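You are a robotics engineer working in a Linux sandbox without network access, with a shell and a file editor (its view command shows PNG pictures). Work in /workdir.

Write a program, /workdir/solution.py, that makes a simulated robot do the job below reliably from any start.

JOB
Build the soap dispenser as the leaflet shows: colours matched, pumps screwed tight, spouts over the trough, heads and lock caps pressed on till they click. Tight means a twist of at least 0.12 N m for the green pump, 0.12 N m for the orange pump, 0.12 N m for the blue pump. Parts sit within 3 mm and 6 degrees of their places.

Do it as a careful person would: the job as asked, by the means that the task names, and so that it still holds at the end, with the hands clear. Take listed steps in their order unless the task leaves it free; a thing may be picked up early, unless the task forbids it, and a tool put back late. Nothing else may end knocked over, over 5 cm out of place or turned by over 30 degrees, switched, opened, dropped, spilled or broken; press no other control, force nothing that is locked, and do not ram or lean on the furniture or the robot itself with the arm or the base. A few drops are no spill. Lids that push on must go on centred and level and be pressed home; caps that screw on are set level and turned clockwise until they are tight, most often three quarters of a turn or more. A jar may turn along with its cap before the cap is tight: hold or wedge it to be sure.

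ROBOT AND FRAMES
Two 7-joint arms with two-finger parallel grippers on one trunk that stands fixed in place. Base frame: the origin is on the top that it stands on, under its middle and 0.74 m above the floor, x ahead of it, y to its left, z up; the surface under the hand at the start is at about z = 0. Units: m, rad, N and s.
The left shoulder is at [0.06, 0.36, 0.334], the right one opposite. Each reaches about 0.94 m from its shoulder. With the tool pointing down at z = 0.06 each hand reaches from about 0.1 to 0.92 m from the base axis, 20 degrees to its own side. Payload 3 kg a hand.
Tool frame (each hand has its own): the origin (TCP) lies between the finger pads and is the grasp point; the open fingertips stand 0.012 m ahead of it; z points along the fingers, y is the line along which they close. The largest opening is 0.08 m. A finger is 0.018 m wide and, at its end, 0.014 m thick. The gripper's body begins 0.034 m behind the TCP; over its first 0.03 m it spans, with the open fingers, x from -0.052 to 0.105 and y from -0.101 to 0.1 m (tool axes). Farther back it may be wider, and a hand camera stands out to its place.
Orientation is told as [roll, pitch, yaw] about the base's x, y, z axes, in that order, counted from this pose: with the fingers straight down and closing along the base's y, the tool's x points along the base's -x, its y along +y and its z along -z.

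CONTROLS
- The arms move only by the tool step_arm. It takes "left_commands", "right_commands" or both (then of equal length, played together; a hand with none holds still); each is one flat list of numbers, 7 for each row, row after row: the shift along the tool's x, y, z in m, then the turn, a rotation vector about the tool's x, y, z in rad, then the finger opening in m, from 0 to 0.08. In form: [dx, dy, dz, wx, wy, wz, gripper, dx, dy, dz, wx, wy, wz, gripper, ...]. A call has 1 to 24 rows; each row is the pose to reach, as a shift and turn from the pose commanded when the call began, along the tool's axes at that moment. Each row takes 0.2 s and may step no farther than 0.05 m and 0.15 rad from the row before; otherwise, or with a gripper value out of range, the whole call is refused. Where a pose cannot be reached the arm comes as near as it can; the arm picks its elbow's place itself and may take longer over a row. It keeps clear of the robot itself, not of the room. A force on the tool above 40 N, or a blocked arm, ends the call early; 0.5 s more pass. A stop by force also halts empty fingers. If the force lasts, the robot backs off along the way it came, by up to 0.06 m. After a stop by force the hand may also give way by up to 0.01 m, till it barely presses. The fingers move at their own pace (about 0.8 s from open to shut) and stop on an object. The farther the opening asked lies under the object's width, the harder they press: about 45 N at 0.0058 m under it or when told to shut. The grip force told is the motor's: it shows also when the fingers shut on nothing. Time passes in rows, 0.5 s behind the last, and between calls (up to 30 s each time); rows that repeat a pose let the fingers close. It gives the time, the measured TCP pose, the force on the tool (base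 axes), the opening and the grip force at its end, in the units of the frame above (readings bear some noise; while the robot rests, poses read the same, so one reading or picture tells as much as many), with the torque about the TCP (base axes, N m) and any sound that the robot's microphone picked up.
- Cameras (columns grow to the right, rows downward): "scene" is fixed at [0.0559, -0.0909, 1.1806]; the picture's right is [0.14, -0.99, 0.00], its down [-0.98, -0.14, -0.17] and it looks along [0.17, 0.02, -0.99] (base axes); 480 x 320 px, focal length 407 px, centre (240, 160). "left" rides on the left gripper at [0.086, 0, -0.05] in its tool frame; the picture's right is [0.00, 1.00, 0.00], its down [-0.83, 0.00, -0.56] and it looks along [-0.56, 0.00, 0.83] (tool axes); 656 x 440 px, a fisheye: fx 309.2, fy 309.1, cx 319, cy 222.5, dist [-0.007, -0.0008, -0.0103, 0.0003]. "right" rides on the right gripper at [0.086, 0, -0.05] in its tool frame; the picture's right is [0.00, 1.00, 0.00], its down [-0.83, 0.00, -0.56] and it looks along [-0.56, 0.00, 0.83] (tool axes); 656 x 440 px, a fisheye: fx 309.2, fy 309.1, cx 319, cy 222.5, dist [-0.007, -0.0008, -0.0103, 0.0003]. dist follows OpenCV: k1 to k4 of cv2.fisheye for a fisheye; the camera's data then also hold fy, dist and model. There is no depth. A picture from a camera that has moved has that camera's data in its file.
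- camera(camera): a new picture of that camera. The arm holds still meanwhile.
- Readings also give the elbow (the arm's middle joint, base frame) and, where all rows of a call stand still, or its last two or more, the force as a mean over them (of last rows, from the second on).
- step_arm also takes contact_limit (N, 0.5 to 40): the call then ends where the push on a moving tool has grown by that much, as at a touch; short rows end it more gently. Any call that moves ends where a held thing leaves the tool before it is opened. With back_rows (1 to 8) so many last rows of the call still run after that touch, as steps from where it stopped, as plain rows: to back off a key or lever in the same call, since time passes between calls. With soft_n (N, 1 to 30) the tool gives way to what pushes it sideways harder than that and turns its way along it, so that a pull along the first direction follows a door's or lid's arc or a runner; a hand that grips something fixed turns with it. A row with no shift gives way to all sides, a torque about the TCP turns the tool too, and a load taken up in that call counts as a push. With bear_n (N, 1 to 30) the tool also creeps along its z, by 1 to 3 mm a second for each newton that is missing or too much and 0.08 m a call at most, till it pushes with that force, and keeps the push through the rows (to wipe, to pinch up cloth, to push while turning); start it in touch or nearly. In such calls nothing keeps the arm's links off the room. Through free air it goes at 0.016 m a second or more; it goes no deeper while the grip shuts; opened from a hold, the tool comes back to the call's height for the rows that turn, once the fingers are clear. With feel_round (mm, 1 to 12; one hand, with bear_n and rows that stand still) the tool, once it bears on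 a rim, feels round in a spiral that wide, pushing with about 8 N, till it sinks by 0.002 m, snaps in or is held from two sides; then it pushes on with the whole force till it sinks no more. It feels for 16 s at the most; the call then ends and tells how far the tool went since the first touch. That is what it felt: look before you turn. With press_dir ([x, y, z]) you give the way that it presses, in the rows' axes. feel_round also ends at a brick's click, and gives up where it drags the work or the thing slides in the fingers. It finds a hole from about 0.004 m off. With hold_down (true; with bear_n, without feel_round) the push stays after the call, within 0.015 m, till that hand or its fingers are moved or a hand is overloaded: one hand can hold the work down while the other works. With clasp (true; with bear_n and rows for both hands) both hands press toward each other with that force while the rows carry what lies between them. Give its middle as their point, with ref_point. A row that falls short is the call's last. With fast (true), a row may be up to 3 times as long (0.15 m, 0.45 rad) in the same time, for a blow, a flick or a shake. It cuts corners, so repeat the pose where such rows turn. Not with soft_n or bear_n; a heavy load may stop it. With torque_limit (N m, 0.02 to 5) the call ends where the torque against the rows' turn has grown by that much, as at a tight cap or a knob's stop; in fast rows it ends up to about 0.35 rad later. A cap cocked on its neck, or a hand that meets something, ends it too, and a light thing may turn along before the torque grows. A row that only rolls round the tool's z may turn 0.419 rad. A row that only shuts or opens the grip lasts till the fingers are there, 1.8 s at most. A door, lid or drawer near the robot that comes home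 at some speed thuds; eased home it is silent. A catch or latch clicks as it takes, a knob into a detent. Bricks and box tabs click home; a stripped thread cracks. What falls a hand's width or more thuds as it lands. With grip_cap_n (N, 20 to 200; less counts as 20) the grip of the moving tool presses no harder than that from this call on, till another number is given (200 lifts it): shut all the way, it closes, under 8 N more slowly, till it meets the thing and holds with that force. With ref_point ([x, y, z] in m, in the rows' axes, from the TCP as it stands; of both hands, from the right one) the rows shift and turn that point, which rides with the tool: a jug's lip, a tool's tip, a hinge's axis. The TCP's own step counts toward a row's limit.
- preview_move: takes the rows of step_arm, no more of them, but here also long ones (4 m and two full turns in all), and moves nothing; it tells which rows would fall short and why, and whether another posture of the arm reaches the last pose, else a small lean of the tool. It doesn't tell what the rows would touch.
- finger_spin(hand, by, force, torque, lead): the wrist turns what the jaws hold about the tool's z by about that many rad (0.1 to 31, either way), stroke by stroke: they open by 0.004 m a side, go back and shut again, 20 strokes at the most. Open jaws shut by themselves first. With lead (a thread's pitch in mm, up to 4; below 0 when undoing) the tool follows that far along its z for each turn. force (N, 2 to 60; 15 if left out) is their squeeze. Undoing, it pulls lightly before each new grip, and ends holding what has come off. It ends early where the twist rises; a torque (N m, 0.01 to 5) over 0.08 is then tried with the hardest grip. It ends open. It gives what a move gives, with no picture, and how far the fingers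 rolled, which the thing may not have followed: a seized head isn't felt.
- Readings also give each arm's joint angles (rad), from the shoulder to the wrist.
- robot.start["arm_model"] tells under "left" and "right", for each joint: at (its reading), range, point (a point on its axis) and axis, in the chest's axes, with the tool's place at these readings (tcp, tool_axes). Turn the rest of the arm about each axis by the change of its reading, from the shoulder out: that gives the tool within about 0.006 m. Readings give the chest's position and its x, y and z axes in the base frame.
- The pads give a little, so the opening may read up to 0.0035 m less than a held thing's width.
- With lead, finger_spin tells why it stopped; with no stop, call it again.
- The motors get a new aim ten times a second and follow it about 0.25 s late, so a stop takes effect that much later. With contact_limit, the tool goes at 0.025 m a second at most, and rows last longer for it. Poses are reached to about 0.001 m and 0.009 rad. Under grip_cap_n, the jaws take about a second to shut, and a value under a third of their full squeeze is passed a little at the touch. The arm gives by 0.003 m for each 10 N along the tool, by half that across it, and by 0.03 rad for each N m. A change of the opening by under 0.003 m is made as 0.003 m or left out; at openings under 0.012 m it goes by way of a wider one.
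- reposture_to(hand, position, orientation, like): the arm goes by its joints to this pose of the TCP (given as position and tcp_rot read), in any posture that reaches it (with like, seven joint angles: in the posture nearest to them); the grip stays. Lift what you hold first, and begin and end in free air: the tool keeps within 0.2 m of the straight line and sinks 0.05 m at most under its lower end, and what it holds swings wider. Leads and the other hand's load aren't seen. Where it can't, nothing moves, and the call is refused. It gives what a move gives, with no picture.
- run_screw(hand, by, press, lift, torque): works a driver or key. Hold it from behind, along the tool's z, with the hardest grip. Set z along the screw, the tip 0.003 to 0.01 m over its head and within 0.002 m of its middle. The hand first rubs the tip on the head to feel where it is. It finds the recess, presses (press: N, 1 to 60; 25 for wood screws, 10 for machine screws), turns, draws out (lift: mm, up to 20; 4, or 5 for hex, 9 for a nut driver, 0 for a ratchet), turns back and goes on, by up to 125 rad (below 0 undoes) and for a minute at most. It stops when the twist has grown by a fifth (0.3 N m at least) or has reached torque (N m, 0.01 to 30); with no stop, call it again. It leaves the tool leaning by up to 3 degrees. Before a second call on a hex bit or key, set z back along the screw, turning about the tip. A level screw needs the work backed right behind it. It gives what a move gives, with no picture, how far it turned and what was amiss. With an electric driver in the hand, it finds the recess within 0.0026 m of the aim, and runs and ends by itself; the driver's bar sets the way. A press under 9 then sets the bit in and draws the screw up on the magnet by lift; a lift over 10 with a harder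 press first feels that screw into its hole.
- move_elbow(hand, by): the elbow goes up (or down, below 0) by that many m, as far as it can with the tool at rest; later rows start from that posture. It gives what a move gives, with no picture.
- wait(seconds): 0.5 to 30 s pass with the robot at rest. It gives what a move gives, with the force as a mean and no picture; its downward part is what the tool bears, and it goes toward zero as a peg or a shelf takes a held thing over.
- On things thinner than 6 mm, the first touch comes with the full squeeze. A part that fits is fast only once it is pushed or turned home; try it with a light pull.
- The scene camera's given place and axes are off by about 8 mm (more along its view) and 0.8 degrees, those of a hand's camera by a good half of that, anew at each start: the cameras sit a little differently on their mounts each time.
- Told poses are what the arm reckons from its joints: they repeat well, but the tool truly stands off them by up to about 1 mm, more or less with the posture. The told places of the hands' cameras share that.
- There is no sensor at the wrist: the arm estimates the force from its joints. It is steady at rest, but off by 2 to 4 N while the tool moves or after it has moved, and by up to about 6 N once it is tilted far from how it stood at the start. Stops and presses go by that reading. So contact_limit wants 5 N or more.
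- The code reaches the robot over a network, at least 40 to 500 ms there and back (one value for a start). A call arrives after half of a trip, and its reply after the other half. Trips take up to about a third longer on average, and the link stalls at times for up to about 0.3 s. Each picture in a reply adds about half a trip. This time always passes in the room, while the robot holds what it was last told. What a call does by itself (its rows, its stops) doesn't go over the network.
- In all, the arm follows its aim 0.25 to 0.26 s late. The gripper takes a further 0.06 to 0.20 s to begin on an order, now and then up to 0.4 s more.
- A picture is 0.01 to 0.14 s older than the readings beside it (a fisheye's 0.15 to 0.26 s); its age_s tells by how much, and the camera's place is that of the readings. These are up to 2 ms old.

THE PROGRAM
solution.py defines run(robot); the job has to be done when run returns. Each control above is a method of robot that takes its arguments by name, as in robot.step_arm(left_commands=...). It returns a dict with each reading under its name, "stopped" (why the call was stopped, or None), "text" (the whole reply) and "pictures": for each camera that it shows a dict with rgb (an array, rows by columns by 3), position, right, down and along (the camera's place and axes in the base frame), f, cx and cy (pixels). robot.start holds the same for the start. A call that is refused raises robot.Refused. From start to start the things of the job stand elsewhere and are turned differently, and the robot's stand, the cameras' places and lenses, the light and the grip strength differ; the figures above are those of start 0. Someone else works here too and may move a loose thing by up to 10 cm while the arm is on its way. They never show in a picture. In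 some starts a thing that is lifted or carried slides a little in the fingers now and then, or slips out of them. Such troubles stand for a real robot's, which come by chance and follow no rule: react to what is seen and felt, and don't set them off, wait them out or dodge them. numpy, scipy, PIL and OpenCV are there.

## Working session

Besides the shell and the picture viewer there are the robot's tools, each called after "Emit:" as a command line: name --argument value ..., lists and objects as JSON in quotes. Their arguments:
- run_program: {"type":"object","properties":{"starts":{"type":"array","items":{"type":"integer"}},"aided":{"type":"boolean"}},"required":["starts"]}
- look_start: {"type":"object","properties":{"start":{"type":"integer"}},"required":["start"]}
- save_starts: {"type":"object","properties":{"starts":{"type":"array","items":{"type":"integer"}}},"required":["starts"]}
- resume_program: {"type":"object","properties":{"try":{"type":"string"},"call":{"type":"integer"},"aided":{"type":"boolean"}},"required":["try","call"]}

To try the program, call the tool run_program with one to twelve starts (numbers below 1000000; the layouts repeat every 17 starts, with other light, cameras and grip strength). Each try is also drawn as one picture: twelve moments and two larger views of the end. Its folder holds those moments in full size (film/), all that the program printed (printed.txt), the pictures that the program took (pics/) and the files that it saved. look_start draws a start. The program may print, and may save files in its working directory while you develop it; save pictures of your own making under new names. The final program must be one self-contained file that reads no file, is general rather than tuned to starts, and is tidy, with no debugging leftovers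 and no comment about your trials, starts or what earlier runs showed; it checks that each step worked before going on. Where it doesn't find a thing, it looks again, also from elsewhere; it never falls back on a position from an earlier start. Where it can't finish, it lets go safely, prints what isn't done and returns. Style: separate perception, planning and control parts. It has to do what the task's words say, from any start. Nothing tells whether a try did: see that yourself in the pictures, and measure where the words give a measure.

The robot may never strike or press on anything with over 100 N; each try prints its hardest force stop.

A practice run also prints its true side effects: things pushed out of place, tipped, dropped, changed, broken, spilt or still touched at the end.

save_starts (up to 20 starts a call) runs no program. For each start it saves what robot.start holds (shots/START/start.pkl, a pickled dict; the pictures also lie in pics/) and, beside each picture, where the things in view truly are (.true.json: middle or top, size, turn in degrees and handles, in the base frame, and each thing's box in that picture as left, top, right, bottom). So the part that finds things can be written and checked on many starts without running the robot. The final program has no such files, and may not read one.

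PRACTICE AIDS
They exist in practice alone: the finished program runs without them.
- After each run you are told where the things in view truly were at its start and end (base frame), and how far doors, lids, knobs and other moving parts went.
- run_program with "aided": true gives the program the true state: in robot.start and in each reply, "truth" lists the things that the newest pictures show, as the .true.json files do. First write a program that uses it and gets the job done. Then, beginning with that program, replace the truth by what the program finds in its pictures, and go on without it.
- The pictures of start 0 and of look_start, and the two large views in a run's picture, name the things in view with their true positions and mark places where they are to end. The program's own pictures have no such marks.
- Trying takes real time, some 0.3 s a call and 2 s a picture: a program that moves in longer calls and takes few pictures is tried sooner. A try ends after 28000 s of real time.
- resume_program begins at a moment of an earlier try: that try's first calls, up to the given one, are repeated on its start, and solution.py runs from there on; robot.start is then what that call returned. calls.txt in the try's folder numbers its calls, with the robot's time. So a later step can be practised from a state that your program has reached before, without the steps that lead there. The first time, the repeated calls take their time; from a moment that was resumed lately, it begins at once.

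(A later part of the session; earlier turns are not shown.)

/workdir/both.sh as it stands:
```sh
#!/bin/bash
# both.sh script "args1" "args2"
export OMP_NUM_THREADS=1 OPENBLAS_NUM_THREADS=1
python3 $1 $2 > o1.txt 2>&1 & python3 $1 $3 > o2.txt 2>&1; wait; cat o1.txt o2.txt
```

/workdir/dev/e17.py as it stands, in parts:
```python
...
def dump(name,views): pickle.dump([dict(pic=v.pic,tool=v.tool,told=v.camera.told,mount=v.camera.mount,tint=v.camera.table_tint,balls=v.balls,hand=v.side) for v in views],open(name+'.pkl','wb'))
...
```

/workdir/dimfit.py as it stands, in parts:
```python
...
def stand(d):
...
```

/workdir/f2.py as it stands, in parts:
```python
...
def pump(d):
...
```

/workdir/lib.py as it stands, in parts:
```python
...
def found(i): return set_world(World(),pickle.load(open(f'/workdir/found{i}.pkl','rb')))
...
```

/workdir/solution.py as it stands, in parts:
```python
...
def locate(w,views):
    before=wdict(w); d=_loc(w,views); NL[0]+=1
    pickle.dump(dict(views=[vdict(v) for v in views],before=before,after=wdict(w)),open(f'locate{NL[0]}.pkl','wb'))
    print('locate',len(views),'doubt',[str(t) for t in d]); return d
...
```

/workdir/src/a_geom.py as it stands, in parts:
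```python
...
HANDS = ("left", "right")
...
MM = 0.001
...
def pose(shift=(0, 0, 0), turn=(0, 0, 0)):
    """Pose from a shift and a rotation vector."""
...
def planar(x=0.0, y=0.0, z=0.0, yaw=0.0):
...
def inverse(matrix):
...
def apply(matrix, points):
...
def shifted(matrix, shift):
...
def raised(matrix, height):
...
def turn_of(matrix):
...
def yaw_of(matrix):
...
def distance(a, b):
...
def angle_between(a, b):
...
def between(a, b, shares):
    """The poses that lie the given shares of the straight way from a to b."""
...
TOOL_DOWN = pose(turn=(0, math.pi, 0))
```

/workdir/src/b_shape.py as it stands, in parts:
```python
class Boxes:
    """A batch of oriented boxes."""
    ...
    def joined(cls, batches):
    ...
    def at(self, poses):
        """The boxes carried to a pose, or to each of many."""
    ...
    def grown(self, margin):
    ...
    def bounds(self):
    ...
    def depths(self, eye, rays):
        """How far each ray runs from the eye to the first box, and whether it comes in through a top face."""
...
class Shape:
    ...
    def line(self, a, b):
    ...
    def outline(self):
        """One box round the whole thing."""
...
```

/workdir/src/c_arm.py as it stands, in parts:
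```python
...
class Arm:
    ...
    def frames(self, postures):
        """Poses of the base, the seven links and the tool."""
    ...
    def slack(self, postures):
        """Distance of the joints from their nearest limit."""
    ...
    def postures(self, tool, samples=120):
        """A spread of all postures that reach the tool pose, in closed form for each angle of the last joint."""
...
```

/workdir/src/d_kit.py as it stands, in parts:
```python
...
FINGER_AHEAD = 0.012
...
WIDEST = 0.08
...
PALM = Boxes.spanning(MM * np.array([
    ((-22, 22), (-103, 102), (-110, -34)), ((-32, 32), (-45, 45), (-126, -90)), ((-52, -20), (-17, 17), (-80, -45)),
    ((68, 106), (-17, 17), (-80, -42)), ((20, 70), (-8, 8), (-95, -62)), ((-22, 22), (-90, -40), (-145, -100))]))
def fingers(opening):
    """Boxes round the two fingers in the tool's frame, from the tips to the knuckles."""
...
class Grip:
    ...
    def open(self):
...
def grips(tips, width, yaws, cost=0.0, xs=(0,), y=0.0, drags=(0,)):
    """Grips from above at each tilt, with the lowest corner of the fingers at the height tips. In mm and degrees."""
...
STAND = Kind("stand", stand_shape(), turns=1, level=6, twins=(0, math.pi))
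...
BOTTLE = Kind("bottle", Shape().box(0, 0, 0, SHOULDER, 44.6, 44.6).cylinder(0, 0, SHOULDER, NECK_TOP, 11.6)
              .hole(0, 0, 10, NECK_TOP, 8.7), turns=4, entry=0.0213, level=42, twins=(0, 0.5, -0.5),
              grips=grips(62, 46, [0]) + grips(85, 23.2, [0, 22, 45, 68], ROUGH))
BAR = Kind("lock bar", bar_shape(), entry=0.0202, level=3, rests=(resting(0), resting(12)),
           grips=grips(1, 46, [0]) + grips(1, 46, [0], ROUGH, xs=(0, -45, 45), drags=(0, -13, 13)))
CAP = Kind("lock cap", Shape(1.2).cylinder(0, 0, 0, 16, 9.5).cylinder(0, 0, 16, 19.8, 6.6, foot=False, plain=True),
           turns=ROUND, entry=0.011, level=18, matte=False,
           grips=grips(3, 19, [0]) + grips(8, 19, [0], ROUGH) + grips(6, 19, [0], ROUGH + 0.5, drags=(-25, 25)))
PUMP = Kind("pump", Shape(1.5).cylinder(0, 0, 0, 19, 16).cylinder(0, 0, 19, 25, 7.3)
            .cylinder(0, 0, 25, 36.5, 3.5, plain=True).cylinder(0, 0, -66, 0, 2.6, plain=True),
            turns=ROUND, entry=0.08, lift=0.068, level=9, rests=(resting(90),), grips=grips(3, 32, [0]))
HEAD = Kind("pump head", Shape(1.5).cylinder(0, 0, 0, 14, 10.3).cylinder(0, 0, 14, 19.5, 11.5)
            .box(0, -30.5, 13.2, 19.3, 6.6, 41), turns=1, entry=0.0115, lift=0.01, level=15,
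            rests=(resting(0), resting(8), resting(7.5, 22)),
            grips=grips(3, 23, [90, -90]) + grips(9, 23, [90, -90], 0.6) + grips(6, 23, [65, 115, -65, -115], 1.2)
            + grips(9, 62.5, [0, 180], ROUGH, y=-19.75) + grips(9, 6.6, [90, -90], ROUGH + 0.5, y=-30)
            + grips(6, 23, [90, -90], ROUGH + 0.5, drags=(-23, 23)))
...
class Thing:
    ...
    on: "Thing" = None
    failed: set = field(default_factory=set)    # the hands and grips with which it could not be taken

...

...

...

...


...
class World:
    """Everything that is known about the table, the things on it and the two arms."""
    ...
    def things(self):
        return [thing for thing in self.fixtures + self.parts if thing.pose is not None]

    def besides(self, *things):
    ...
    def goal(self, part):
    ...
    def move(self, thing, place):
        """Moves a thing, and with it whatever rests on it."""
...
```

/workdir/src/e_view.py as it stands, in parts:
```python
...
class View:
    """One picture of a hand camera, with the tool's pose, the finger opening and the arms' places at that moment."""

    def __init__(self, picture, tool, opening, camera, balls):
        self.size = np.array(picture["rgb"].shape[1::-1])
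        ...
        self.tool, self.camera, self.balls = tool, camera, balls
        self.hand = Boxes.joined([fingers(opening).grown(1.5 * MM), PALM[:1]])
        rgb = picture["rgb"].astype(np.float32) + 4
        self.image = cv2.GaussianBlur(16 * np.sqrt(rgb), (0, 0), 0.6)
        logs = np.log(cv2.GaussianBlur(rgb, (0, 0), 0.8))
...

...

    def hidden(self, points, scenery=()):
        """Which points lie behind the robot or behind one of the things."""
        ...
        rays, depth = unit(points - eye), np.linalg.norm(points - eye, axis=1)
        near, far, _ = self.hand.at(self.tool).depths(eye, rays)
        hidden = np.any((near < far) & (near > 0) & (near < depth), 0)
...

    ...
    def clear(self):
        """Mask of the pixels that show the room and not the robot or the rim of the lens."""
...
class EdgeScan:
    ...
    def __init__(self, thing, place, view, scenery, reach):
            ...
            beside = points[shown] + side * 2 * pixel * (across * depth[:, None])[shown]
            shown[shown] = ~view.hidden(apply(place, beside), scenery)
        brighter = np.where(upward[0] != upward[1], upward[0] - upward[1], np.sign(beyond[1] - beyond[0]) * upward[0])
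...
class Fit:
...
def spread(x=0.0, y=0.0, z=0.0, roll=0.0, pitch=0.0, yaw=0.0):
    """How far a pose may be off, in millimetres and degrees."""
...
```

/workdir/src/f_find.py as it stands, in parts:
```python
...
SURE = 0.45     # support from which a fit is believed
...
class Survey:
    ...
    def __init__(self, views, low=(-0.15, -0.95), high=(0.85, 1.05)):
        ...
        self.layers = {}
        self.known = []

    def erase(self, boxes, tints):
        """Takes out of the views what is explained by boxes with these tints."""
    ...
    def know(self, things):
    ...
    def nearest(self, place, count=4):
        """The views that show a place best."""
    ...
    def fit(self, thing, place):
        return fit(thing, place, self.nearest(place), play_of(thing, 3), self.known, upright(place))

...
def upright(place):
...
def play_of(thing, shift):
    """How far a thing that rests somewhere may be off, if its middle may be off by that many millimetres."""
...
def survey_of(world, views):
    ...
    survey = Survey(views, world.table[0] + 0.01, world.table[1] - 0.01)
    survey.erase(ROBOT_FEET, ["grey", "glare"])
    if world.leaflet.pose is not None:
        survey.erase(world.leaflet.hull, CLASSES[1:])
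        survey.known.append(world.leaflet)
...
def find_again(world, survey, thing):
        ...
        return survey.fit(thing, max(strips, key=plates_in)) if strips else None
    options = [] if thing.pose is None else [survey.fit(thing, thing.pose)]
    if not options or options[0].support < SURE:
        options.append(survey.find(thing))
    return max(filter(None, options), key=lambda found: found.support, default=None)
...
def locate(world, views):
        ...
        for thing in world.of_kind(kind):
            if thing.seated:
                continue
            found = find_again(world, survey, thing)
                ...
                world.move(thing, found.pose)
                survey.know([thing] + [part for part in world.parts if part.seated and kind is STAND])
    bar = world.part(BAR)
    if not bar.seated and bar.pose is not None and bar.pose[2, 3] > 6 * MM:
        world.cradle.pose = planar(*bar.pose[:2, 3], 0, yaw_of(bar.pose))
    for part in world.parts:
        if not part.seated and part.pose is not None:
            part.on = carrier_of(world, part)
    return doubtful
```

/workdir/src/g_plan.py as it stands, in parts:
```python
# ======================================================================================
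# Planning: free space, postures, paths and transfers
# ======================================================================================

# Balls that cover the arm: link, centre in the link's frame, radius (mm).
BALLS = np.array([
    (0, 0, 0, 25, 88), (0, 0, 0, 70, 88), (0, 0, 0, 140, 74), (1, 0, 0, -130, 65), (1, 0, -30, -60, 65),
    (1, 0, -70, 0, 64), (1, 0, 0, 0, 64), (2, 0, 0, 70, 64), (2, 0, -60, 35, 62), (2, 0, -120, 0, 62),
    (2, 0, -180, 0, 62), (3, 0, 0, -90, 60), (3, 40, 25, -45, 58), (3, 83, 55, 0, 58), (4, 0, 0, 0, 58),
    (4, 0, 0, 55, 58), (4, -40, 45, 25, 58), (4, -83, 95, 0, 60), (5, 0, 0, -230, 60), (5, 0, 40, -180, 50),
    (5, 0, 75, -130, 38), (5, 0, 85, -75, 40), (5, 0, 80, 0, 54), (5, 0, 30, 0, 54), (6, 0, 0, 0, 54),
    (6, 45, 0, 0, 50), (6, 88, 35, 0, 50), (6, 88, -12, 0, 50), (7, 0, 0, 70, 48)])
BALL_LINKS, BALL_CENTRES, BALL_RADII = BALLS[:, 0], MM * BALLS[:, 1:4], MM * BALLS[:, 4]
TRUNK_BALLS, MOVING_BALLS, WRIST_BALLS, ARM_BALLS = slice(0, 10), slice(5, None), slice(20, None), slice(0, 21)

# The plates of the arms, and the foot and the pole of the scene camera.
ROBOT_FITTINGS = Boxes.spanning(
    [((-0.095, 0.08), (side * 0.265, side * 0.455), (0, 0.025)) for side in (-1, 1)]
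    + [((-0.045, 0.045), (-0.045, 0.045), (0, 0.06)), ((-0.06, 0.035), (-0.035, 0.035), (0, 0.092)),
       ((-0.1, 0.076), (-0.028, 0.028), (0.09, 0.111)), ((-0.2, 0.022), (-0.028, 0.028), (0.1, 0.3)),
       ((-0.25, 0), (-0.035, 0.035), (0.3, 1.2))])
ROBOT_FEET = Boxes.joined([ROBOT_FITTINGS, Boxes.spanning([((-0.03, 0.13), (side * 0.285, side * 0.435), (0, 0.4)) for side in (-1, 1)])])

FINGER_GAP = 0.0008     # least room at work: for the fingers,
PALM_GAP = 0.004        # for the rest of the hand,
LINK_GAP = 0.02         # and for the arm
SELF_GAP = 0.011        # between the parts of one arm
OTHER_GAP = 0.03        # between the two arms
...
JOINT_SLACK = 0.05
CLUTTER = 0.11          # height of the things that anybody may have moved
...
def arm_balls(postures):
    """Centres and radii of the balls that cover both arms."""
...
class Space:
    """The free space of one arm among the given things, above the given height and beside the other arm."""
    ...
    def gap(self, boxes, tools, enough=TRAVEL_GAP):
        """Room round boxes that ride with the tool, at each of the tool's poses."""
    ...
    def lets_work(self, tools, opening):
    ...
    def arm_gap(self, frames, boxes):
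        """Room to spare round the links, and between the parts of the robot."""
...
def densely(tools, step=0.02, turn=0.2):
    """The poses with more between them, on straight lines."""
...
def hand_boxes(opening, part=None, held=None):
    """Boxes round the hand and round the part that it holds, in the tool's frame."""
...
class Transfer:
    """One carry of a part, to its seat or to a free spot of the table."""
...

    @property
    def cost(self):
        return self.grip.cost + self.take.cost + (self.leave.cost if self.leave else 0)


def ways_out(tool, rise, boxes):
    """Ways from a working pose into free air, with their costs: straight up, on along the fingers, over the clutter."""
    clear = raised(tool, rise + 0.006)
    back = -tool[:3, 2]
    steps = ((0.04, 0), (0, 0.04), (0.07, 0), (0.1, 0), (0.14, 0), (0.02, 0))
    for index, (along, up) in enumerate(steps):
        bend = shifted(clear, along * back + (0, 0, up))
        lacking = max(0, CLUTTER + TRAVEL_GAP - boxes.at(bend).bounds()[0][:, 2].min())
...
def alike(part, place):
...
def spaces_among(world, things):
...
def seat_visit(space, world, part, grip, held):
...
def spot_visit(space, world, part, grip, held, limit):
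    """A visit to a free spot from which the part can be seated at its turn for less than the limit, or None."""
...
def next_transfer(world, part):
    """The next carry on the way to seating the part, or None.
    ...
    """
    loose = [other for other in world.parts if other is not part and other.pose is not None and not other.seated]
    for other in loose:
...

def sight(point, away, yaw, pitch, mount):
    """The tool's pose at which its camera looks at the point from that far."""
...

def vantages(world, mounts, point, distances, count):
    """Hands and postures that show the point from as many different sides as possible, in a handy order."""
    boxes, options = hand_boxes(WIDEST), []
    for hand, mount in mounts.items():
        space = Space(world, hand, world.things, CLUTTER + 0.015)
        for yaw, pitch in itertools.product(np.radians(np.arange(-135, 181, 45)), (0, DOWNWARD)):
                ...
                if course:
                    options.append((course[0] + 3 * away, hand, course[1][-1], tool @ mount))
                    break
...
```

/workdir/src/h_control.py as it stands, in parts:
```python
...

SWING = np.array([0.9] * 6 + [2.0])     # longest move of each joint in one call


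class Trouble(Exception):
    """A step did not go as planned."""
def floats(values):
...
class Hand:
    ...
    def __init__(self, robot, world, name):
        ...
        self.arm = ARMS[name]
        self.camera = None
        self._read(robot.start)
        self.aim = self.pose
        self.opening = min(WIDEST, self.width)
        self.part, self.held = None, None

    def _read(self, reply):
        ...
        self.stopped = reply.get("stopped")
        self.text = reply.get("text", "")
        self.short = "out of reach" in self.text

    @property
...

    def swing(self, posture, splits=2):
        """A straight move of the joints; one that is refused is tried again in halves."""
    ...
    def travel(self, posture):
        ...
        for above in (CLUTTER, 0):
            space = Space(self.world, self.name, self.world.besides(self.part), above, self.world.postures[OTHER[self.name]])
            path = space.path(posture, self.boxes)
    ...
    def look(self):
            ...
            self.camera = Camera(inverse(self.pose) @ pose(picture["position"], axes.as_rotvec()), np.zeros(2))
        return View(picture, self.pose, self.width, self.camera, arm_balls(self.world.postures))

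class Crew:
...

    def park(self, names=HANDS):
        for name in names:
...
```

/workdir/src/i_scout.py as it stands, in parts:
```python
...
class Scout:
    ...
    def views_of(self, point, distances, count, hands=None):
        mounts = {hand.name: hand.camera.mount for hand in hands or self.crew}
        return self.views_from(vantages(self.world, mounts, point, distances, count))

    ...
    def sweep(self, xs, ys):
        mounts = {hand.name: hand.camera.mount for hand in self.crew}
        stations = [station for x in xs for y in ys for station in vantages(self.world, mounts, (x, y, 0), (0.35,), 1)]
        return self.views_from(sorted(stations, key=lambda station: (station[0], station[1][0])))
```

```bash
cd /workdir && cat > t26.py <<'E'
from lib import *
i,k=int(sys.argv[1]),int(sys.argv[2]); rng=np.random.default_rng(0)
w=found(i); p=w.parts[k]
if i==2:
    for q in w.parts[:k]: q.pose=w.goal(q); q.on=w.stand
S={h:Space(w,h,w.besides(p)) for h in HANDS}; out=[]
for n in range(30000):
    tilt=math.radians(rng.uniform(-55,55)); tips=rng.uniform(2,9); off=rng.uniform(-5,5)
    if p.kind is CAP: yaw=rng.uniform(0,360); drag=rng.uniform(-27,27); y=0; width=19; op=min(80,29+2*abs(drag))
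    else: yaw=rng.choice([0,180])+rng.uniform(-8,8); drag=rng.uniform(-5,5); y=-19.75; width=62.5; op=80
    h=tips*MM+0.012*math.cos(tilt)+0.009*abs(math.sin(tilt))
    T=p.pose@planar(0,y*MM,h,math.radians(yaw))@planar(off*MM)@TOOL_DOWN@pose(turn=(0,tilt,0))@planar(y=drag*MM)
    a=S['left'].gap(PALM,[T],0.02)[0]
    if a<0.002: continue
    b=S['left'].gap(fingers(op*MM),[T],0.01)[0]
    if b<0.0008: continue
    for hand,s in S.items():
        Q=s.arm.postures(T); Q=Q[s.arm.slack(Q)>JOINT_SLACK][::3]
        if len(Q): g=s.arm_gap(s.arm.frames(Q),hand_boxes(op*MM)).max(); out.append((round(min(a-0.004,g)*1000,1),hand,*np.round([a*1000,g*1000,np.degrees(tilt),yaw,tips,off,drag],1).tolist()))
    if len(out)>5000: break
print(n,'score hand palm arm tilt yaw tips off drag')
for o in sorted(out,reverse=True)[:10]: print(o)
E
./both.sh t26.py "2 13" "3 8"
```

```text
12917 score hand palm arm tilt yaw tips off drag
(np.float64(4.3), 'right', 9.0, 4.3, 19.9, 182.0, 8.7, 3.5, -1.6)
(np.float64(4.0), 'right', 8.0, 4.3, 19.8, 184.2, 8.9, 4.2, -0.5)
(np.float64(4.0), 'right', 8.0, 4.0, 19.6, 185.6, 8.7, 4.1, 0.7)
(np.float64(3.5), 'right', 12.0, 3.5, 22.3, 174.1, 8.2, -2.9, -3.6)
(np.float64(3.4), 'right', 8.7, 3.4, 20.2, 183.0, 8.2, 3.5, -4.4)
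(np.float64(3.4), 'right', 8.4, 3.4, 19.8, 186.1, 7.3, 3.4, -0.7)
(np.float64(3.3), 'right', 8.3, 3.3, 18.7, 185.0, 7.8, 4.7, -2.5)
(np.float64(3.2), 'right', 9.5, 3.2, 21.3, 176.7, 8.3, 0.3, 0.6)
(np.float64(3.1), 'right', 12.3, 3.1, 22.8, 176.7, 8.8, -4.3, 4.4)
(np.float64(3.0), 'right', 12.4, 3.0, 22.0, 174.2, 8.0, -2.8, -4.3)
7654 score hand palm arm tilt yaw tips off drag
(np.float64(-1.4), 'right', 2.6, 3.5, 46.8, 11.0, 7.5, 3.2, 25.6)
(np.float64(-3.4), 'right', 2.1, -3.4, 39.5, 346.1, 5.7, 2.4, 26.4)
(np.float64(-3.4), 'left', 2.1, -3.4, 39.5, 346.1, 5.7, 2.4, 26.4)
(np.float64(-4.6), 'right', 5.3, -4.6, 42.6, 38.4, 6.2, 2.6, -3.9)
(np.float64(-4.6), 'left', 5.3, -4.6, 42.6, 38.4, 6.2, 2.6, -3.9)
(np.float64(-4.8), 'right', 6.1, -4.8, 43.4, 36.9, 7.0, 2.2, -2.9)
(np.float64(-4.8), 'left', 6.1, -4.8, 43.4, 36.9, 7.0, 2.2, -2.9)
(np.float64(-5.4), 'right', 4.5, -5.4, -11.7, 169.1, 2.8, -4.2, -19.7)
(np.float64(-5.4), 'right', 3.7, -5.4, 44.5, 26.1, 7.9, 3.1, 24.1)
(np.float64(-5.4), 'left', 4.5, -5.4, -11.7, 169.1, 2.8, -4.2, -19.7)
```

```bash
cd /workdir
python - <<'E'
def sub(p,*pairs):
    s=open(p).read()
    for a,b in pairs:
        assert a in s,(p,a); s=s.replace(a,b)
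    open(p,'w').write(s)
sub('src/d_kit.py',
('''    failed: set =''','''    in_hand: bool = False
    fast: bool = False                          # pressed home or screwed tight
    failed: set ='''),
("if thing.pose is not None]","if thing.pose is not None and not thing.in_hand]"),
('''    @property
    def hull(self):
        return self.kind.shape.hull.at(self.pose)
''','''    @property
    def loose(self):
        return self.pose is not None and not self.seated and not self.in_hand

    @property
    def done(self):
        return self.seated and (self.fast or self.kind not in (CAP, PUMP, HEAD))

    @property
    def hull(self):
        return self.kind.shape.hull.at(self.pose)
'''))
sub('src/e_view.py',
("def __init__(self, picture, tool, opening, camera, balls):","def __init__(self, picture, tool, opening, camera, balls, load=None):"),
('"""One picture of a hand camera, with the tool\'s pose, the finger opening and the arms\' places at that moment."""','"""One picture of a hand camera, with the state of the robot and the boxes round its load at that moment."""'),
("        self.hand = Boxes.joined([fingers(opening).grown(1.5 * MM), PALM[:1]])\n","        self.hand = Boxes.joined([fingers(opening).grown(1.5 * MM), PALM[:1]])\n        self.loaded_hand = Boxes.joined([self.hand, load.grown(MM)]) if load else self.hand\n"),
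("def hidden(self, points, scenery=()):","def hidden(self, points, scenery=(), of_load=False):"),
("near, far, _ = self.hand.at(self.tool).depths(eye, rays)","near, far, _ = (self.hand if of_load else self.loaded_hand).at(self.tool).depths(eye, rays)"),
("~view.hidden(apply(place, beside), scenery)","~view.hidden(apply(place, beside), scenery, thing.in_hand)"))
sub('src/f_find.py',
("        self.known = []\n","        self.known = []\n        self.seated = []\n"),
("        return fit(thing, place, self.nearest(place), play_of(thing, 3), self.known, upright(place))",
"""        riders = [replace(part, pose=place @ inverse(thing.pose) @ part.pose) for part in self.seated if part.on is thing]
        return fit(thing, place, self.nearest(place), play_of(thing, 3), self.known + riders, upright(place))"""),
('''    survey.erase(ROBOT_FEET, ["grey", "glare"])
''','''    survey.erase(ROBOT_FEET, ["grey", "glare"])
    survey.seated = [part for part in world.parts if part.seated]
'''),
("            if thing.seated:\n                continue","            if thing.seated or thing.in_hand:\n                continue"),
("survey.know([thing] + [part for part in world.parts if part.seated and kind is STAND])","survey.know([thing] + survey.seated * (kind is STAND))"),
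("    if not bar.seated and bar.pose is not None and bar.pose[2, 3] > 6 * MM:","    if bar.loose and bar.pose[2, 3] > 6 * MM:"),
("        if not part.seated and part.pose is not None:\n            part.on","        if part.loose:\n            part.on"))
s=open('src/f_find.py').read()
s+='''

# ======================================================================================
# Perception: close looks while at work
# ======================================================================================

def confirm(world, thing, views, shift):
    """Corrects the pose of a thing that may be off by some millimetres. Tells whether the views show it there."""
    found = fit(thing, thing.pose, views, play_of(thing, shift), world.besides(thing), upright(thing.pose))
    if found.support > SURE:
        world.move(thing, found.pose)
    return found.support > SURE


def sighted(world, thing, views):
    """Like confirm, for a thing that was last seen from afar."""
    return confirm(world, thing, views, 3) and confirm(world, thing, views, 1) or confirm(world, thing, views, 7)


def fit_in_hand(world, part, held, view):
    """The part's pose in the tool's frame: about where it was, unless the view clearly shows that it has slid."""
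    pivot = upright(view.tool @ planar(yaw=math.pi / 2)) @ planar(yaw=math.pi / 2)
    steady, slid = (fit(part, view.tool @ held, [view], play, world.things, pivot)
                    for play in (spread(1, 0.4, 0.5, 0.5, 1, 1), spread(4, 0.4, 4, 0.5, 6, 1)))
    found = slid if slid.support > steady.support + 0.1 else steady
    return Fit(inverse(view.tool) @ found.pose, found.support, found.count)
'''
open('src/f_find.py','w').write(s)
sub('src/g_plan.py',
("loose = [other for other in world.parts if other is not part and other.pose is not None and not other.seated]","loose = [other for other in world.parts if other is not part and other.loose]"),
("def vantages(world, mounts, point, distances, count):","def vantages(world, hands, point, distances, count):"),
("""    boxes, options = hand_boxes(WIDEST), []
    for hand, mount in mounts.items():
        space = Space(world, hand, world.things, CLUTTER + 0.015)""","""    options = []
    for hand in hands:
        space, boxes, mount = Space(world, hand.name, world.things, CLUTTER + 0.015), hand.boxes, hand.camera.mount"""),
("options.append((course[0] + 3 * away, hand, course[1][-1], tool @ mount))","options.append((course[0] + 3 * away, hand.name, course[1][-1], tool @ mount))"),
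('''def sight(''','''def placing(world, part, hand, grip, held, seats):
    """Where a part that is in the hand goes: to its seat if that is wanted and can be done, or else to a free spot."""
    space = Space(world, hand, world.things)
    leave = seats and seat_visit(space, world, part, grip, held)
    return Transfer(part, hand, grip, None, leave or spot_visit(space, world, part, grip, held, np.inf), bool(leave))


@dataclass
class Stance:
    """How a hand works straight down on a seated part: the tool's poses from there upward, and its sweep to each side."""
    hand: str
    tools: list
    posture: np.ndarray
    sweep: float


def stance(world, part, height, opening, sweeps):
    """The easiest stance with the tool that high over the part's seat, or None."""
    best, boxes = (np.inf, None), hand_boxes(opening)
    for hand, space in spaces_among(world, world.besides(part)).items():
        for sweep, yaw in itertools.product(sweeps, np.radians(np.arange(0, 360, 30))):
            tool = world.goal(part) @ planar(z=height, yaw=yaw) @ TOOL_DOWN
            tools = [tool @ planar(yaw=sweep), tool @ planar(yaw=-sweep), tool @ planar(z=-0.06)]
            course = space.lets_work(densely(tools), opening) and space.course(tools, boxes)
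            cost = course and course[0] + 2 * (sweeps[0] - sweep) - 100 * space.gap(fingers(opening), densely(tools), 0.008).min()
            if course and cost < best[0]:
                best = cost, Stance(hand, [tool, tools[-1]], course[1][-1], sweep)
    return best[1]


def sight('''))
sub('src/h_control.py',
("        self.camera = None\n        self._read","        self.camera = None\n        self.part, self.grip, self.held = None, None, None\n        self._read"),
("        self.part, self.held = None, None\n",""),
('''        self.text = reply.get("text", "")
        self.short = "out of reach" in self.text
''','''        self.heard = reply.get("heard") or ""
        self.text = reply.get("text", "")
        self.short = "out of reach" in self.text
        if self.part:
            self.part.pose = self.pose @ self.held
'''),
('''    def swing(self''','''    def creep(self, *tools):
        """Moves on till the first touch. Tells whether there was none."""
        return self.move(*tools, step=0.008, contact_limit=TOUCH)

    def steer(self, tool, points):
        """Goes to the pose, and makes up for sticking joints till the points, which ride with the tool, are in line."""
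        self.move(tool)
        for _ in range(3):
            if np.linalg.norm((apply(self.pose, points) - apply(tool, points))[:, :2], axis=1).max() < 0.5 * MM:
                break
            self.move(*between(self.aim, tool @ inverse(self.pose) @ self.aim, [0.6]))

    def bear(self, force, **options):
        """Pushes straight down for a second. Tells whether something clicked."""
        self.play([self.aim] * 5, bear_n=force, press_dir=floats(-self.aim[2, :3]), **options)
        self.aim = self.pose
        return bool(self.heard)

    def withdraw(self, tools):
        """Goes on through those of the poses that lie above the tool."""
        higher = [tool for tool in tools if tool[2, 3] > self.pose[2, 3] + MM]
        return self.move(*higher)

    def spans(self, width):
        """Whether the shut fingers have something of that width between them."""
        return max(0.3 * width, width - 6 * MM) < self.width < width + 3 * MM

    def hold(self, part, grip):
        self.part, self.grip, self.held = part, grip, inverse(grip.tool)
        part.in_hand, part.on = True, None

    def let_go(self):
        self.part.in_hand, self.part = False, None
        self.open_to(self.grip.open)

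    def swing(self'''),
("self.world.besides(self.part), above","self.world.things, above"),
("        return View(picture, self.pose, self.width, self.camera, arm_balls(self.world.postures))",
"""        load = self.part and self.part.kind.shape.hull.at(self.held)
        return View(picture, self.pose, self.width, self.camera, arm_balls(self.world.postures), load)"""),
("SWING = np.array([0.9] * 6 + [2.0])     # longest move of each joint in one call\n","SWING = np.array([0.9] * 6 + [2.0])     # longest move of each joint in one call\nTOUCH = 8                               # force that counts as a touch\n"),
('''    def park(self''','''    @property
    def loaded(self):
        return next((hand for hand in self if hand.part), None)

    def park(self'''))
sub('src/i_scout.py',
("""        mounts = {hand.name: hand.camera.mount for hand in hands or self.crew}
        return self.views_from(vantages(self.world, mounts, point""","""        return self.views_from(vantages(self.world, hands or self.crew, point"""),
("""        mounts = {hand.name: hand.camera.mount for hand in self.crew}
        stations = [station for x in xs for y in ys for station in vantages(self.world, mounts,""","""        stations = [station for x in xs for y in ys for station in vantages(self.world, self.crew,"""))
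E
cat > src/j_job.py <<'E'
# ======================================================================================
# The job: building the dispenser
# ======================================================================================

ATTEMPTS = 7
RESTS_HIGH = {CAP: 0.0075, PUMP: 0.0065, HEAD: 0.006}   # over its seat, before it is pressed or screwed home
GOES_ON = {PUMP: BOTTLE, HEAD: PUMP}
LEAD = 0.0032 / (2 * math.pi)                           # of a pump's thread, for each radian
TIGHT = 0.25                                            # twice what is asked: the reading of the twist is coarse


def corrected(tools, first):
    """The poses, moved together so that they begin at first."""
    return [first @ inverse(tools[0]) @ tool for tool in tools]


def far_apart(a, b):
    return distance(a, b) > 8 * MM or angle_between(a, b) > 0.15


class Builder:
    """Carries out the steps of the leaflet and checks each of them."""

    def __init__(self, robot):
        self.world = World()
        self.crew = Crew(robot, self.world)
        self.scout = Scout(self.world, self.crew)

    def build(self):
        self.scout.calibrate(self.scout.learn_room())
        self.scout.survey()
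        for part in self.world.parts:
            for _ in range(ATTEMPTS):
                try:
                    self.install(part)
                    break
                except Trouble as trouble:
                    print(f"{part}: {trouble}")
                    self.recover()
            else:
                return

    def install(self, part):
        for _ in range(6):
            if not part.seated:
                self.carry(part)
        if not part.seated:
            raise Trouble("it does not get to its seat")
        if not part.done:
            self.screw(part) if part.kind is PUMP else self.tap_home(part)

    def recover(self):
        """Takes note of a part that has left the fingers, and looks at everything anew."""
        hand = self.crew.loaded
        if hand and not hand.spans(hand.grip.width):
            hand.part.pose = planar(*hand.part.pose[:2, 3], 0, yaw_of(hand.part.pose)) @ hand.part.kind.rests[0]
            hand.let_go()
        for hand in self.crew:
            if not hand.part:
                hand.open_to(WIDEST)
        self.scout.survey()

    def carry(self, part):
        """One carry that brings the part nearer to its seat."""
        world, hand = self.world, self.crew.loaded
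        if world.stand.pose is None or part.pose is None:
            raise Trouble("it is nowhere to be seen")
        if hand:
            self.put(placing(world, hand.part, hand.name, hand.grip, hand.held, hand.part is part))
        else:
            way = next_transfer(world, part)
            if not way:
                raise Trouble("no hand can get at it")
            if self.take(way):
                self.put(way)

    def take(self, way):
        """Picks the part up. Tells whether it did: one that is not quite where it was thought to be needs a new plan."""
        world, part = self.world, way.part
        hand = self.crew.bring(way.hand, way.take.posture)
        hand.open_to(WIDEST)
        believed, views = part.pose, [hand.look()]
        if part.on:
            sighted(world, part.on, views)
        if not sighted(world, part, views):
            raise Trouble(f"the {part} is not where it was")
        if far_apart(part.pose, believed):
            return False
        hand.open_to(way.grip.open)
        tools = [part.pose @ inverse(believed) @ tool for tool in way.take.tools]
        try:
            if not hand.creep(*tools[-1:1:-1]):
                raise Trouble("something is in the way")
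            views.append(hand.look())
            confirm(world, part, views, 1)
            tools = [part.pose @ inverse(believed) @ tool for tool in way.take.tools]
            if not hand.creep(tools[1], tools[0]):
                raise Trouble("something is in the way")
            hand.open_to(0)
            if not hand.spans(way.grip.width):
                hand.open_to(way.grip.open)
                raise Trouble("the fingers missed it")
            hand.hold(part, way.grip)
        except Trouble:
            part.failed.add((way.hand, way.grip))
            raise
        finally:
            lifted = hand.withdraw(tools)
        if not lifted or not hand.spans(way.grip.width):
            raise Trouble("it did not come up with the hand")
        return True

    def aim(self, hand, way, closely):
        """Looks at the part in the fingers and at its seat. Gives the part's place and the tool's pose for it."""
        world, part, view = self.world, way.part, hand.look()
        if not hand.spans(hand.grip.width):
            raise Trouble("it has slipped out")
        hand.held = fit_in_hand(world, part, hand.held, view).pose
        place = way.leave.place
        if way.seats:
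            if closely:
                confirm(world, world.stand, [view], 1)
            elif not sighted(world, world.stand, [self.look_past_bar(hand) if part.kind is BAR else view]):
                raise Trouble("the stand is not where it was")
            place = min(alike(part, world.goal(part)), key=lambda goal: angle_between(goal, way.leave.place))
            if closely and part.kind in GOES_ON:
                below = world.part(GOES_ON[part.kind], part.colour)
                confirm(world, below, [view], 0.7)
                place[:2, 3] = below.pose[:2, 3]
        return place, place @ inverse(hand.held)

    def look_past_bar(self, hand):
        """The bar in the hand hides the stand, unless the hand steps aside."""
        space, here = Space(self.world, hand.name, self.world.things), hand.aim
        for side in (0.06, -0.06, 0):
            aside = shifted(here, side * self.world.stand.pose[:3, 1])
            if space.gap(hand.boxes, [aside])[0] > 0.01 and space.course([here, aside], hand.boxes, hand.posture[None]):
                break
        hand.move(aside)
        return hand.look()

    def put(self, way):
        """Brings the part in the hand to its place and lets go of it, unless that needs a new plan."""
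        world, part, kind = self.world, way.part, way.part.kind
        if not way.leave:
            raise Trouble(f"there is no room to set the {part} down")
        hand = self.crew.bring(way.hand, way.leave.posture)
        place, tool = self.aim(hand, way, closely=False)
        if far_apart(tool, way.leave.tools[0]):
            return
        tools = corrected(way.leave.tools, tool)
        above = min(kind.entry, 0.021) + 0.004 if way.seats else 0.008
        try:
            if not hand.creep(*tools[-1:0:-1], raised(tool, above)):
                raise Trouble("something is in the way")
            place, tool = self.aim(hand, way, closely=True)
            tools = corrected(tools, tool)
            low, high = kind.shape.outline.bounds()
            hand.steer(raised(tool, above), apply(hand.held, [(low[0, 0], 0, 0), (high[0, 0], 0, 0)]))
            hand.move(raised(hand.aim, -above - 0.005), step=0.004, contact_limit=TOUCH)
            if way.seats:
                self.seat(hand, place)
            hand.let_go()
            part.pose, part.on = place, world.stand if way.seats else None
            part.failed.clear()
        finally:
            hand.withdraw(tools)
        hand.open_to(WIDEST)
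        if not way.seats and not sighted(world, part, [hand.look()]):
            raise Trouble(f"the {part} did not stay as it was set down")

    def seat(self, hand, place):
        """Makes sure that the part, which has just touched down, is in its seat, and presses it home if it clicks in."""
        part = hand.part

        def height():
            return part.pose[2, 3] - place[2, 3] - RESTS_HIGH.get(part.kind, 0)

        if not hand.spans(hand.grip.width):
            raise Trouble("it has slipped out")
        if height() > 0.003:
            hand.bear(10, feel_round=3)
        if height() > 0.003:
            raise Trouble("it does not go into its seat")
        if part.kind in (CAP, HEAD):
            part.fast = any(hand.bear(force) for force in (15, 22, 30, 30))

    def work_on(self, part, height, opening, sweeps):
        """Brings a hand over a seated part. Gives the hand, the tool's poses from its work upward, and its sweep."""
        world = self.world
        plan = stance(world, part, height, opening, sweeps)
        if not plan:
            raise Trouble("no hand can get at it")
        hand = self.crew.bring(plan.hand, plan.posture)
        hand.open_to(WIDEST)
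        believed, views = world.stand.pose, [hand.look()]
        if not sighted(world, world.stand, views) or far_apart(world.stand.pose, believed):
            raise Trouble("the stand is not where it was")
        found = fit(part, raised(world.goal(part), RESTS_HIGH[part.kind] / 2), views, spread(0.7, 0.7, 3), world.besides(part))
        if found.support < SURE:
            part.on = None
            raise Trouble("it is not on its seat")
        tool = world.stand.pose @ inverse(believed) @ plan.tools[0]
        tool[:2, 3] = found.pose[:2, 3]
        hand.open_to(opening)
        return hand, corrected(plan.tools, tool), plan.sweep

    def tap_home(self, part):
        """Presses a cap or a head home with the shut fingertips."""
        top = part.kind.shape.outline.bounds()[1][0, 2]
        hand, tools, _ = self.work_on(part, top + FINGER_AHEAD, 0, [0])
        hand.creep(raised(tools[0], -0.003))
        for depth in (0.006, 0.009, 0.012):
            part.fast = hand.pose[2, 3] < tools[0][2, 3] + 0.002 or "snap" in hand.heard
            if not part.fast:
                hand.move(raised(hand.pose, -depth), step=0.002)
        hand.withdraw(tools)
        if not part.fast:
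            raise Trouble("it does not click home")

    def screw(self, pump):
        """Turns the pump clockwise, stroke by stroke, till the twist is high and stays so."""
        opening = 0.042
        hand, tools, sweep = self.work_on(pump, 0.019, opening, [0.9, 0.6, 0.35])
        stroke = [tools[0] @ planar(z=LEAD * turn, yaw=turn - sweep) for turn in np.linspace(0, 2 * sweep, 2 + int(13 * sweep))]
        turned = 0.0
        try:
            hand.move(raised(stroke[0], 0.04))
            while not pump.fast:
                if turned > 25:
                    raise Trouble("it turns without getting tight")
                if not hand.creep(stroke[0]):
                    raise Trouble("something is in the way")
                hand.open_to(0)
                if not hand.spans(pump.kind.grips[0].width):
                    raise Trouble("the fingers missed it")
                slack = hand.torque[2]
                ended = hand.play(stroke[1:], torque_limit=0.2)
                turned += angle_between(stroke[0], hand.pose)
                if not ended:
                    hand.play([hand.aim @ planar(yaw=0.1)] * 3)
                    pump.fast = abs(hand.torque[2] - slack) > TIGHT
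                hand.open_to(opening)
                hand.move(stroke[0] if not pump.fast else hand.aim)
        finally:
            hand.open_to(opening)
            hand.withdraw([raised(hand.aim, 0.06)])

    def finish(self):
        """Leaves nothing in the hands, takes them out of the way and tells what is not done."""
        hand = self.crew.loaded
        try:
            if hand:
                self.put(placing(self.world, hand.part, hand.name, hand.grip, hand.held, False))
            self.crew.park()
        except Trouble as trouble:
            print(trouble)
        missing = [str(part) for part in self.world.parts if not part.done]
        print("not done: " + ", ".join(missing) if missing else "the dispenser is built")


def run(robot):
    builder = Builder(robot)
    try:
        builder.build()
    except (Trouble, robot.Refused) as trouble:
        print(trouble)
    builder.finish()
E
cat > dev/hook.py <<'E'
import pickle,time
np.set_printoptions(precision=3,suppress=True,linewidth=170)
_LOG=open('log.txt','w'); CLK=[0]
def log(*a): print(*a,file=_LOG,flush=True)
_print=print
def print(*a,**k):
    _print(*a,**k)
    if 'file' not in k: log('!!',*a)
def show(T): return '['+' '.join(f'{x:.1f}' for x in T[:3,3]*1000)+'|'+' '.join(f'{x:.1f}' for x in np.degrees(turn_of(T)))+']'
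_vi=View.__init__
def _vi2(s,picture,*a): _vi(s,picture,*a); s.pic={k:picture[k] for k in('rgb','f','fy','cx','cy','dist')}; s.opening=a[1]
View.__init__=_vi2
_lk=Hand.look; NV=[0]
def _lk2(s):
    v=_lk(s); v.side=s.name; NV[0]+=1; v.n=NV[0]; w=s.world
    v.load=s.part and (w.parts.index(s.part),s.held)
    if w.stand.pose is not None: pickle.dump(dict(vdict(v),world=wdict(w)),open(f'v{v.n}.pkl','wb'))
    return v
Hand.look=_lk2
def vdict(v): return dict(pic=v.pic,tool=v.tool,mount=v.camera.mount,tint=v.camera.table_tint,balls=v.balls,hand=v.side,opening=v.opening,load=v.load,n=v.n)
def wdict(w): return dict(table=w.table,things=[(t.pose,None if t.on is None else w.fixtures.index(t.on)) for t in w.fixtures+w.parts],in_hand=[k for k,p in enumerate(w.parts) if p.in_hand])
_loc=locate; NL=[0]; QUIET=[0]
def locate(w,views):
    QUIET[0]=1; before=wdict(w); d=_loc(w,views); NL[0]+=1; QUIET[0]=0
    pickle.dump(dict(views=[vdict(v) for v in views],before=before,after=wdict(w)),open(f'locate{NL[0]}.pkl','wb'))
    moved=[f'{t}{show(t.pose)}' for t,(P,_) in zip(w.fixtures+w.parts,before['things']) if P is not None and t.pose is not None and distance(P,t.pose)>0.006]
    log('locate',NL[0],len(views),'doubt',[str(t) for t in d],'moved',moved); return d
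_cal=calibrate
def calibrate(t,g,V,sc):
    QUIET[0]=1; f,M=_cal(t,g,V,sc); QUIET[0]=0
    if f.support>0.5: log('cal',len(V),round(f.support,2),show(inverse(V[0].camera.mount)@M))
    return f,M
_fit=fit
def fit(thing,guess,views,play,scenery=(),pivot=None):
    f=_fit(thing,guess,views,play,scenery,pivot)
    if not QUIET[0] and NL[0]: log(f'     fit v{views[-1].n} {thing} {play[0]*1000:.1f}',show(inverse(guess)@f.pose),f'{f.support:.2f}/{f.count}')
    return f
_rd=Hand._read
def _rd2(s,r):
    _rd(s,r); CLK[0]=r.get('clock')
    if s.stopped or s.heard or s.short: log(f'     t={CLK[0]} z={s.pose[2,3]*1000:.1f} F={s.force} Tz={s.torque[2]:.2f} w={s.width}',s.heard,(s.stopped or '')[:150],'SHORT '+s.text[:200] if s.short else '')
Hand._read=_rd2
def _trace(cls,name,before,after=None):
    f=getattr(cls,name)
    def g(s,*a,**k):
        if before: log(before(s,*a,**k))
        r=f(s,*a,**k)
        if after: log(after(s,r,*a,**k))
        return r
    setattr(cls,name,g)
_trace(Builder,'take',lambda s,w:f"== t={CLK[0]} cpu={time.process_time():.0f} take {w.part} {w.hand} grip#{w.part.kind.grips.index(w.grip) if w.grip in w.part.kind.grips else -1} {w.grip.cost:.1f}+{w.take.cost:.1f}+{w.leave.cost:.1f} {'' if w.seats else 'RELAY '+show(w.leave.place)}",lambda s,r,w:f'   took {r} w={s.crew.hands[w.hand].width}')
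_trace(Builder,'seat',lambda s,h,p:f'   touch {show(inverse(p)@h.part.pose)}',lambda s,r,h,p:f'   seated {show(inverse(p)@h.part.pose)} fast={h.part.fast}')
_trace(Builder,'screw',lambda s,p:f'== t={CLK[0]} screw {p}',lambda s,r,p:f'   screwed t={CLK[0]}')
_trace(Builder,'tap_home',lambda s,p:f'== t={CLK[0]} tap {p}')
_trace(Hand,'steer',None,lambda s,r,t,P:f'   miss {((apply(s.pose,P)-apply(t,P))[:,:2]*1000).round(1).tolist()}')
E
./mk.sh dev/hook.py && python -c "import solution" && rm -f log.txt
```

```text
(no output)
```

Emit:
run_program --starts '[0,5]'

```text
start 0: the program ran to its end; ended at 1269 s after 792 calls; force stops 0; side effects: none; picture: runs/026_start0/film.png
truly, at the start (base frame, m): dispenser stand middle [0.287, -0.115, 0.054], turned -98.0 degrees; green square bottle middle [0.342, 0.374, 0.051], turned -97.0 degrees; green name plate middle [0.235, 0.123, 0.022], turned -103.0 degrees; orange square bottle middle [0.157, 0.097, 0.051], turned 57.0 degrees; orange name plate middle [0.251, 0.191, 0.022], turned -103.0 degrees; blue square bottle middle [0.544, 0.278, 0.051], turned 27.0 degrees; blue name plate middle [0.267, 0.259, 0.022], turned -103.0 degrees; lock bar middle [0.42, -0.141, 0.015], turned -87.0 degrees; drip trough middle [0.419, 0.169, 0.009], turned -95.0 degrees; green pump middle [0.377, -0.501, 0.076], turned -84.0 degrees; green pump head middle [0.209, -0.626, 0.01], turned -15.0 degrees; orange pump middle [0.362, -0.362, 0.076], turned -84.0 degrees; orange pump head middle [0.466, -0.326, 0.01], turned 48.0 degrees; blue pump middle [0.369, -0.431, 0.076], turned -84.0 degrees; blue pump head middle [0.193, -0.505, 0.009], turned -110.0 degrees; lock cap middle [0.261, 0.046, 0.01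], turned 110.0 degrees
truly, at the end (base frame, m): dispenser stand middle [0.287, -0.115, 0.054], turned -98.0 degrees; green square bottle middle [0.342, 0.374, 0.051], turned -97.0 degrees; green name plate middle [0.286, -0.048, 0.026], turned 83.0 degrees; orange square bottle middle [0.157, 0.097, 0.051], turned 57.0 degrees; orange name plate middle [0.277, -0.113, 0.026], turned -98.0 degrees; blue square bottle middle [0.544, 0.278, 0.051], turned 27.0 degrees; blue name plate middle [0.556, -0.55, 0.002], turned 88.0 degrees; lock bar middle [0.581, 0.45, 0.003], turned -45.0 degrees; drip trough middle [0.419, 0.169, 0.009], turned -95.0 degrees; green pump middle [0.377, -0.501, 0.076], turned -84.0 degrees; green pump head middle [0.209, -0.626, 0.01], turned -15.0 degrees; orange pump middle [0.362, -0.362, 0.076], turned -84.0 degrees; orange pump head middle [0.466, -0.326, 0.01], turned 48.0 degrees; blue pump middle [0.369, -0.431, 0.076], turned -84.0 degrees; blue pump head middle [0.193, -0.505, 0.009], turned -110.0 degrees; lock cap middle [0.261, 0.046, 0.01], turned 110.0 degrees
blue name plate: something is in the way
blue name plate: it does not go into its seat
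blue name plate: the fingers missed it
blue name plate: the blue name plate is not where it was
blue name plate: the blue name plate is not where it was
blue name plate: the blue name plate is not where it was
blue name plate: the blue name plate is not where it was
not done: blue name plate, trough, green bottle, orange bottle, blue bottle, lock bar, lock cap, lock cap, green pump, orange pump, blue pump, green pump head, orange pump head, blue pump head

start 5: the program ran to its end; ended at 1577 s after 901 calls; force stops 0; side effects: none; picture: runs/026_start5/film.png
truly, at the start (base frame, m): dispenser stand middle [0.204, -0.088, 0.054], turned -61.0 degrees; green square bottle middle [0.391, 0.218, 0.051], turned 84.0 degrees; green name plate middle [0.21, 0.159, 0.022], turned -91.0 degrees; orange square bottle middle [0.348, 0.117, 0.051], turned 59.0 degrees; orange name plate middle [0.21, 0.229, 0.022], turned -91.0 degrees; blue square bottle middle [0.511, 0.249, 0.051], turned 176.0 degrees; blue name plate middle [0.211, 0.299, 0.022], turned -91.0 degrees; lock bar middle [0.427, -0.059, 0.015], turned -72.0 degrees; drip trough middle [0.275, 0.33, 0.009], turned -92.0 degrees; green pump middle [0.384, -0.428, 0.076], turned -84.0 degrees; green pump head middle [0.228, -0.413, 0.018], turned 7.0 degrees; orange pump middle [0.369, -0.289, 0.076], turned -84.0 degrees; orange pump head middle [0.377, -0.51, 0.01], turned 82.0 degrees; blue pump middle [0.376, -0.359, 0.076], turned -84.0 degrees; blue pump head middle [0.487, -0.315, 0.01], turned -133.0 degrees; lock cap middle [0.16, 0.088, 0.01], turned -108.0 degrees
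truly, at the end (base frame, m): dispenser stand middle [0.209, -0.092, 0.054], turned -61.0 degrees; green square bottle middle [0.2, -0.021, 0.061], turned 119.0 degrees; green name plate middle [0.168, -0.038, 0.026], turned -61.0 degrees; orange square bottle middle [0.231, -0.079, 0.061], turned 29.0 degrees; orange name plate middle [0.201, -0.097, 0.026], turned 119.0 degrees; blue square bottle middle [0.263, -0.138, 0.061], turned 119.0 degrees; blue name plate middle [0.231, -0.154, 0.031], turned 117.0 degrees; lock bar middle [0.232, -0.08, 0.095], turned -61.0 degrees; drip trough middle [0.176, -0.109, 0.019], turned 119.0 degrees; green pump middle [0.2, -0.021, 0.086], turned -84.0 degrees; green pump head middle [0.183, -0.031, 0.136], turned -60.0 degrees; orange pump middle [0.231, -0.079, 0.086], turned -25.0 degrees; orange pump head middle [0.213, -0.089, 0.136], turned -61.0 degrees; blue pump middle [0.263, -0.138, 0.086], turned -56.0 degrees; blue pump head middle [0.245, -0.147, 0.136], turned -62.0 degrees; lock cap middle [0.286, -0.179, 0.108], turned -110.0 degrees
orange name plate: it does not go into its seat
blue pump: it is not on its seat
the dispenser is built
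```

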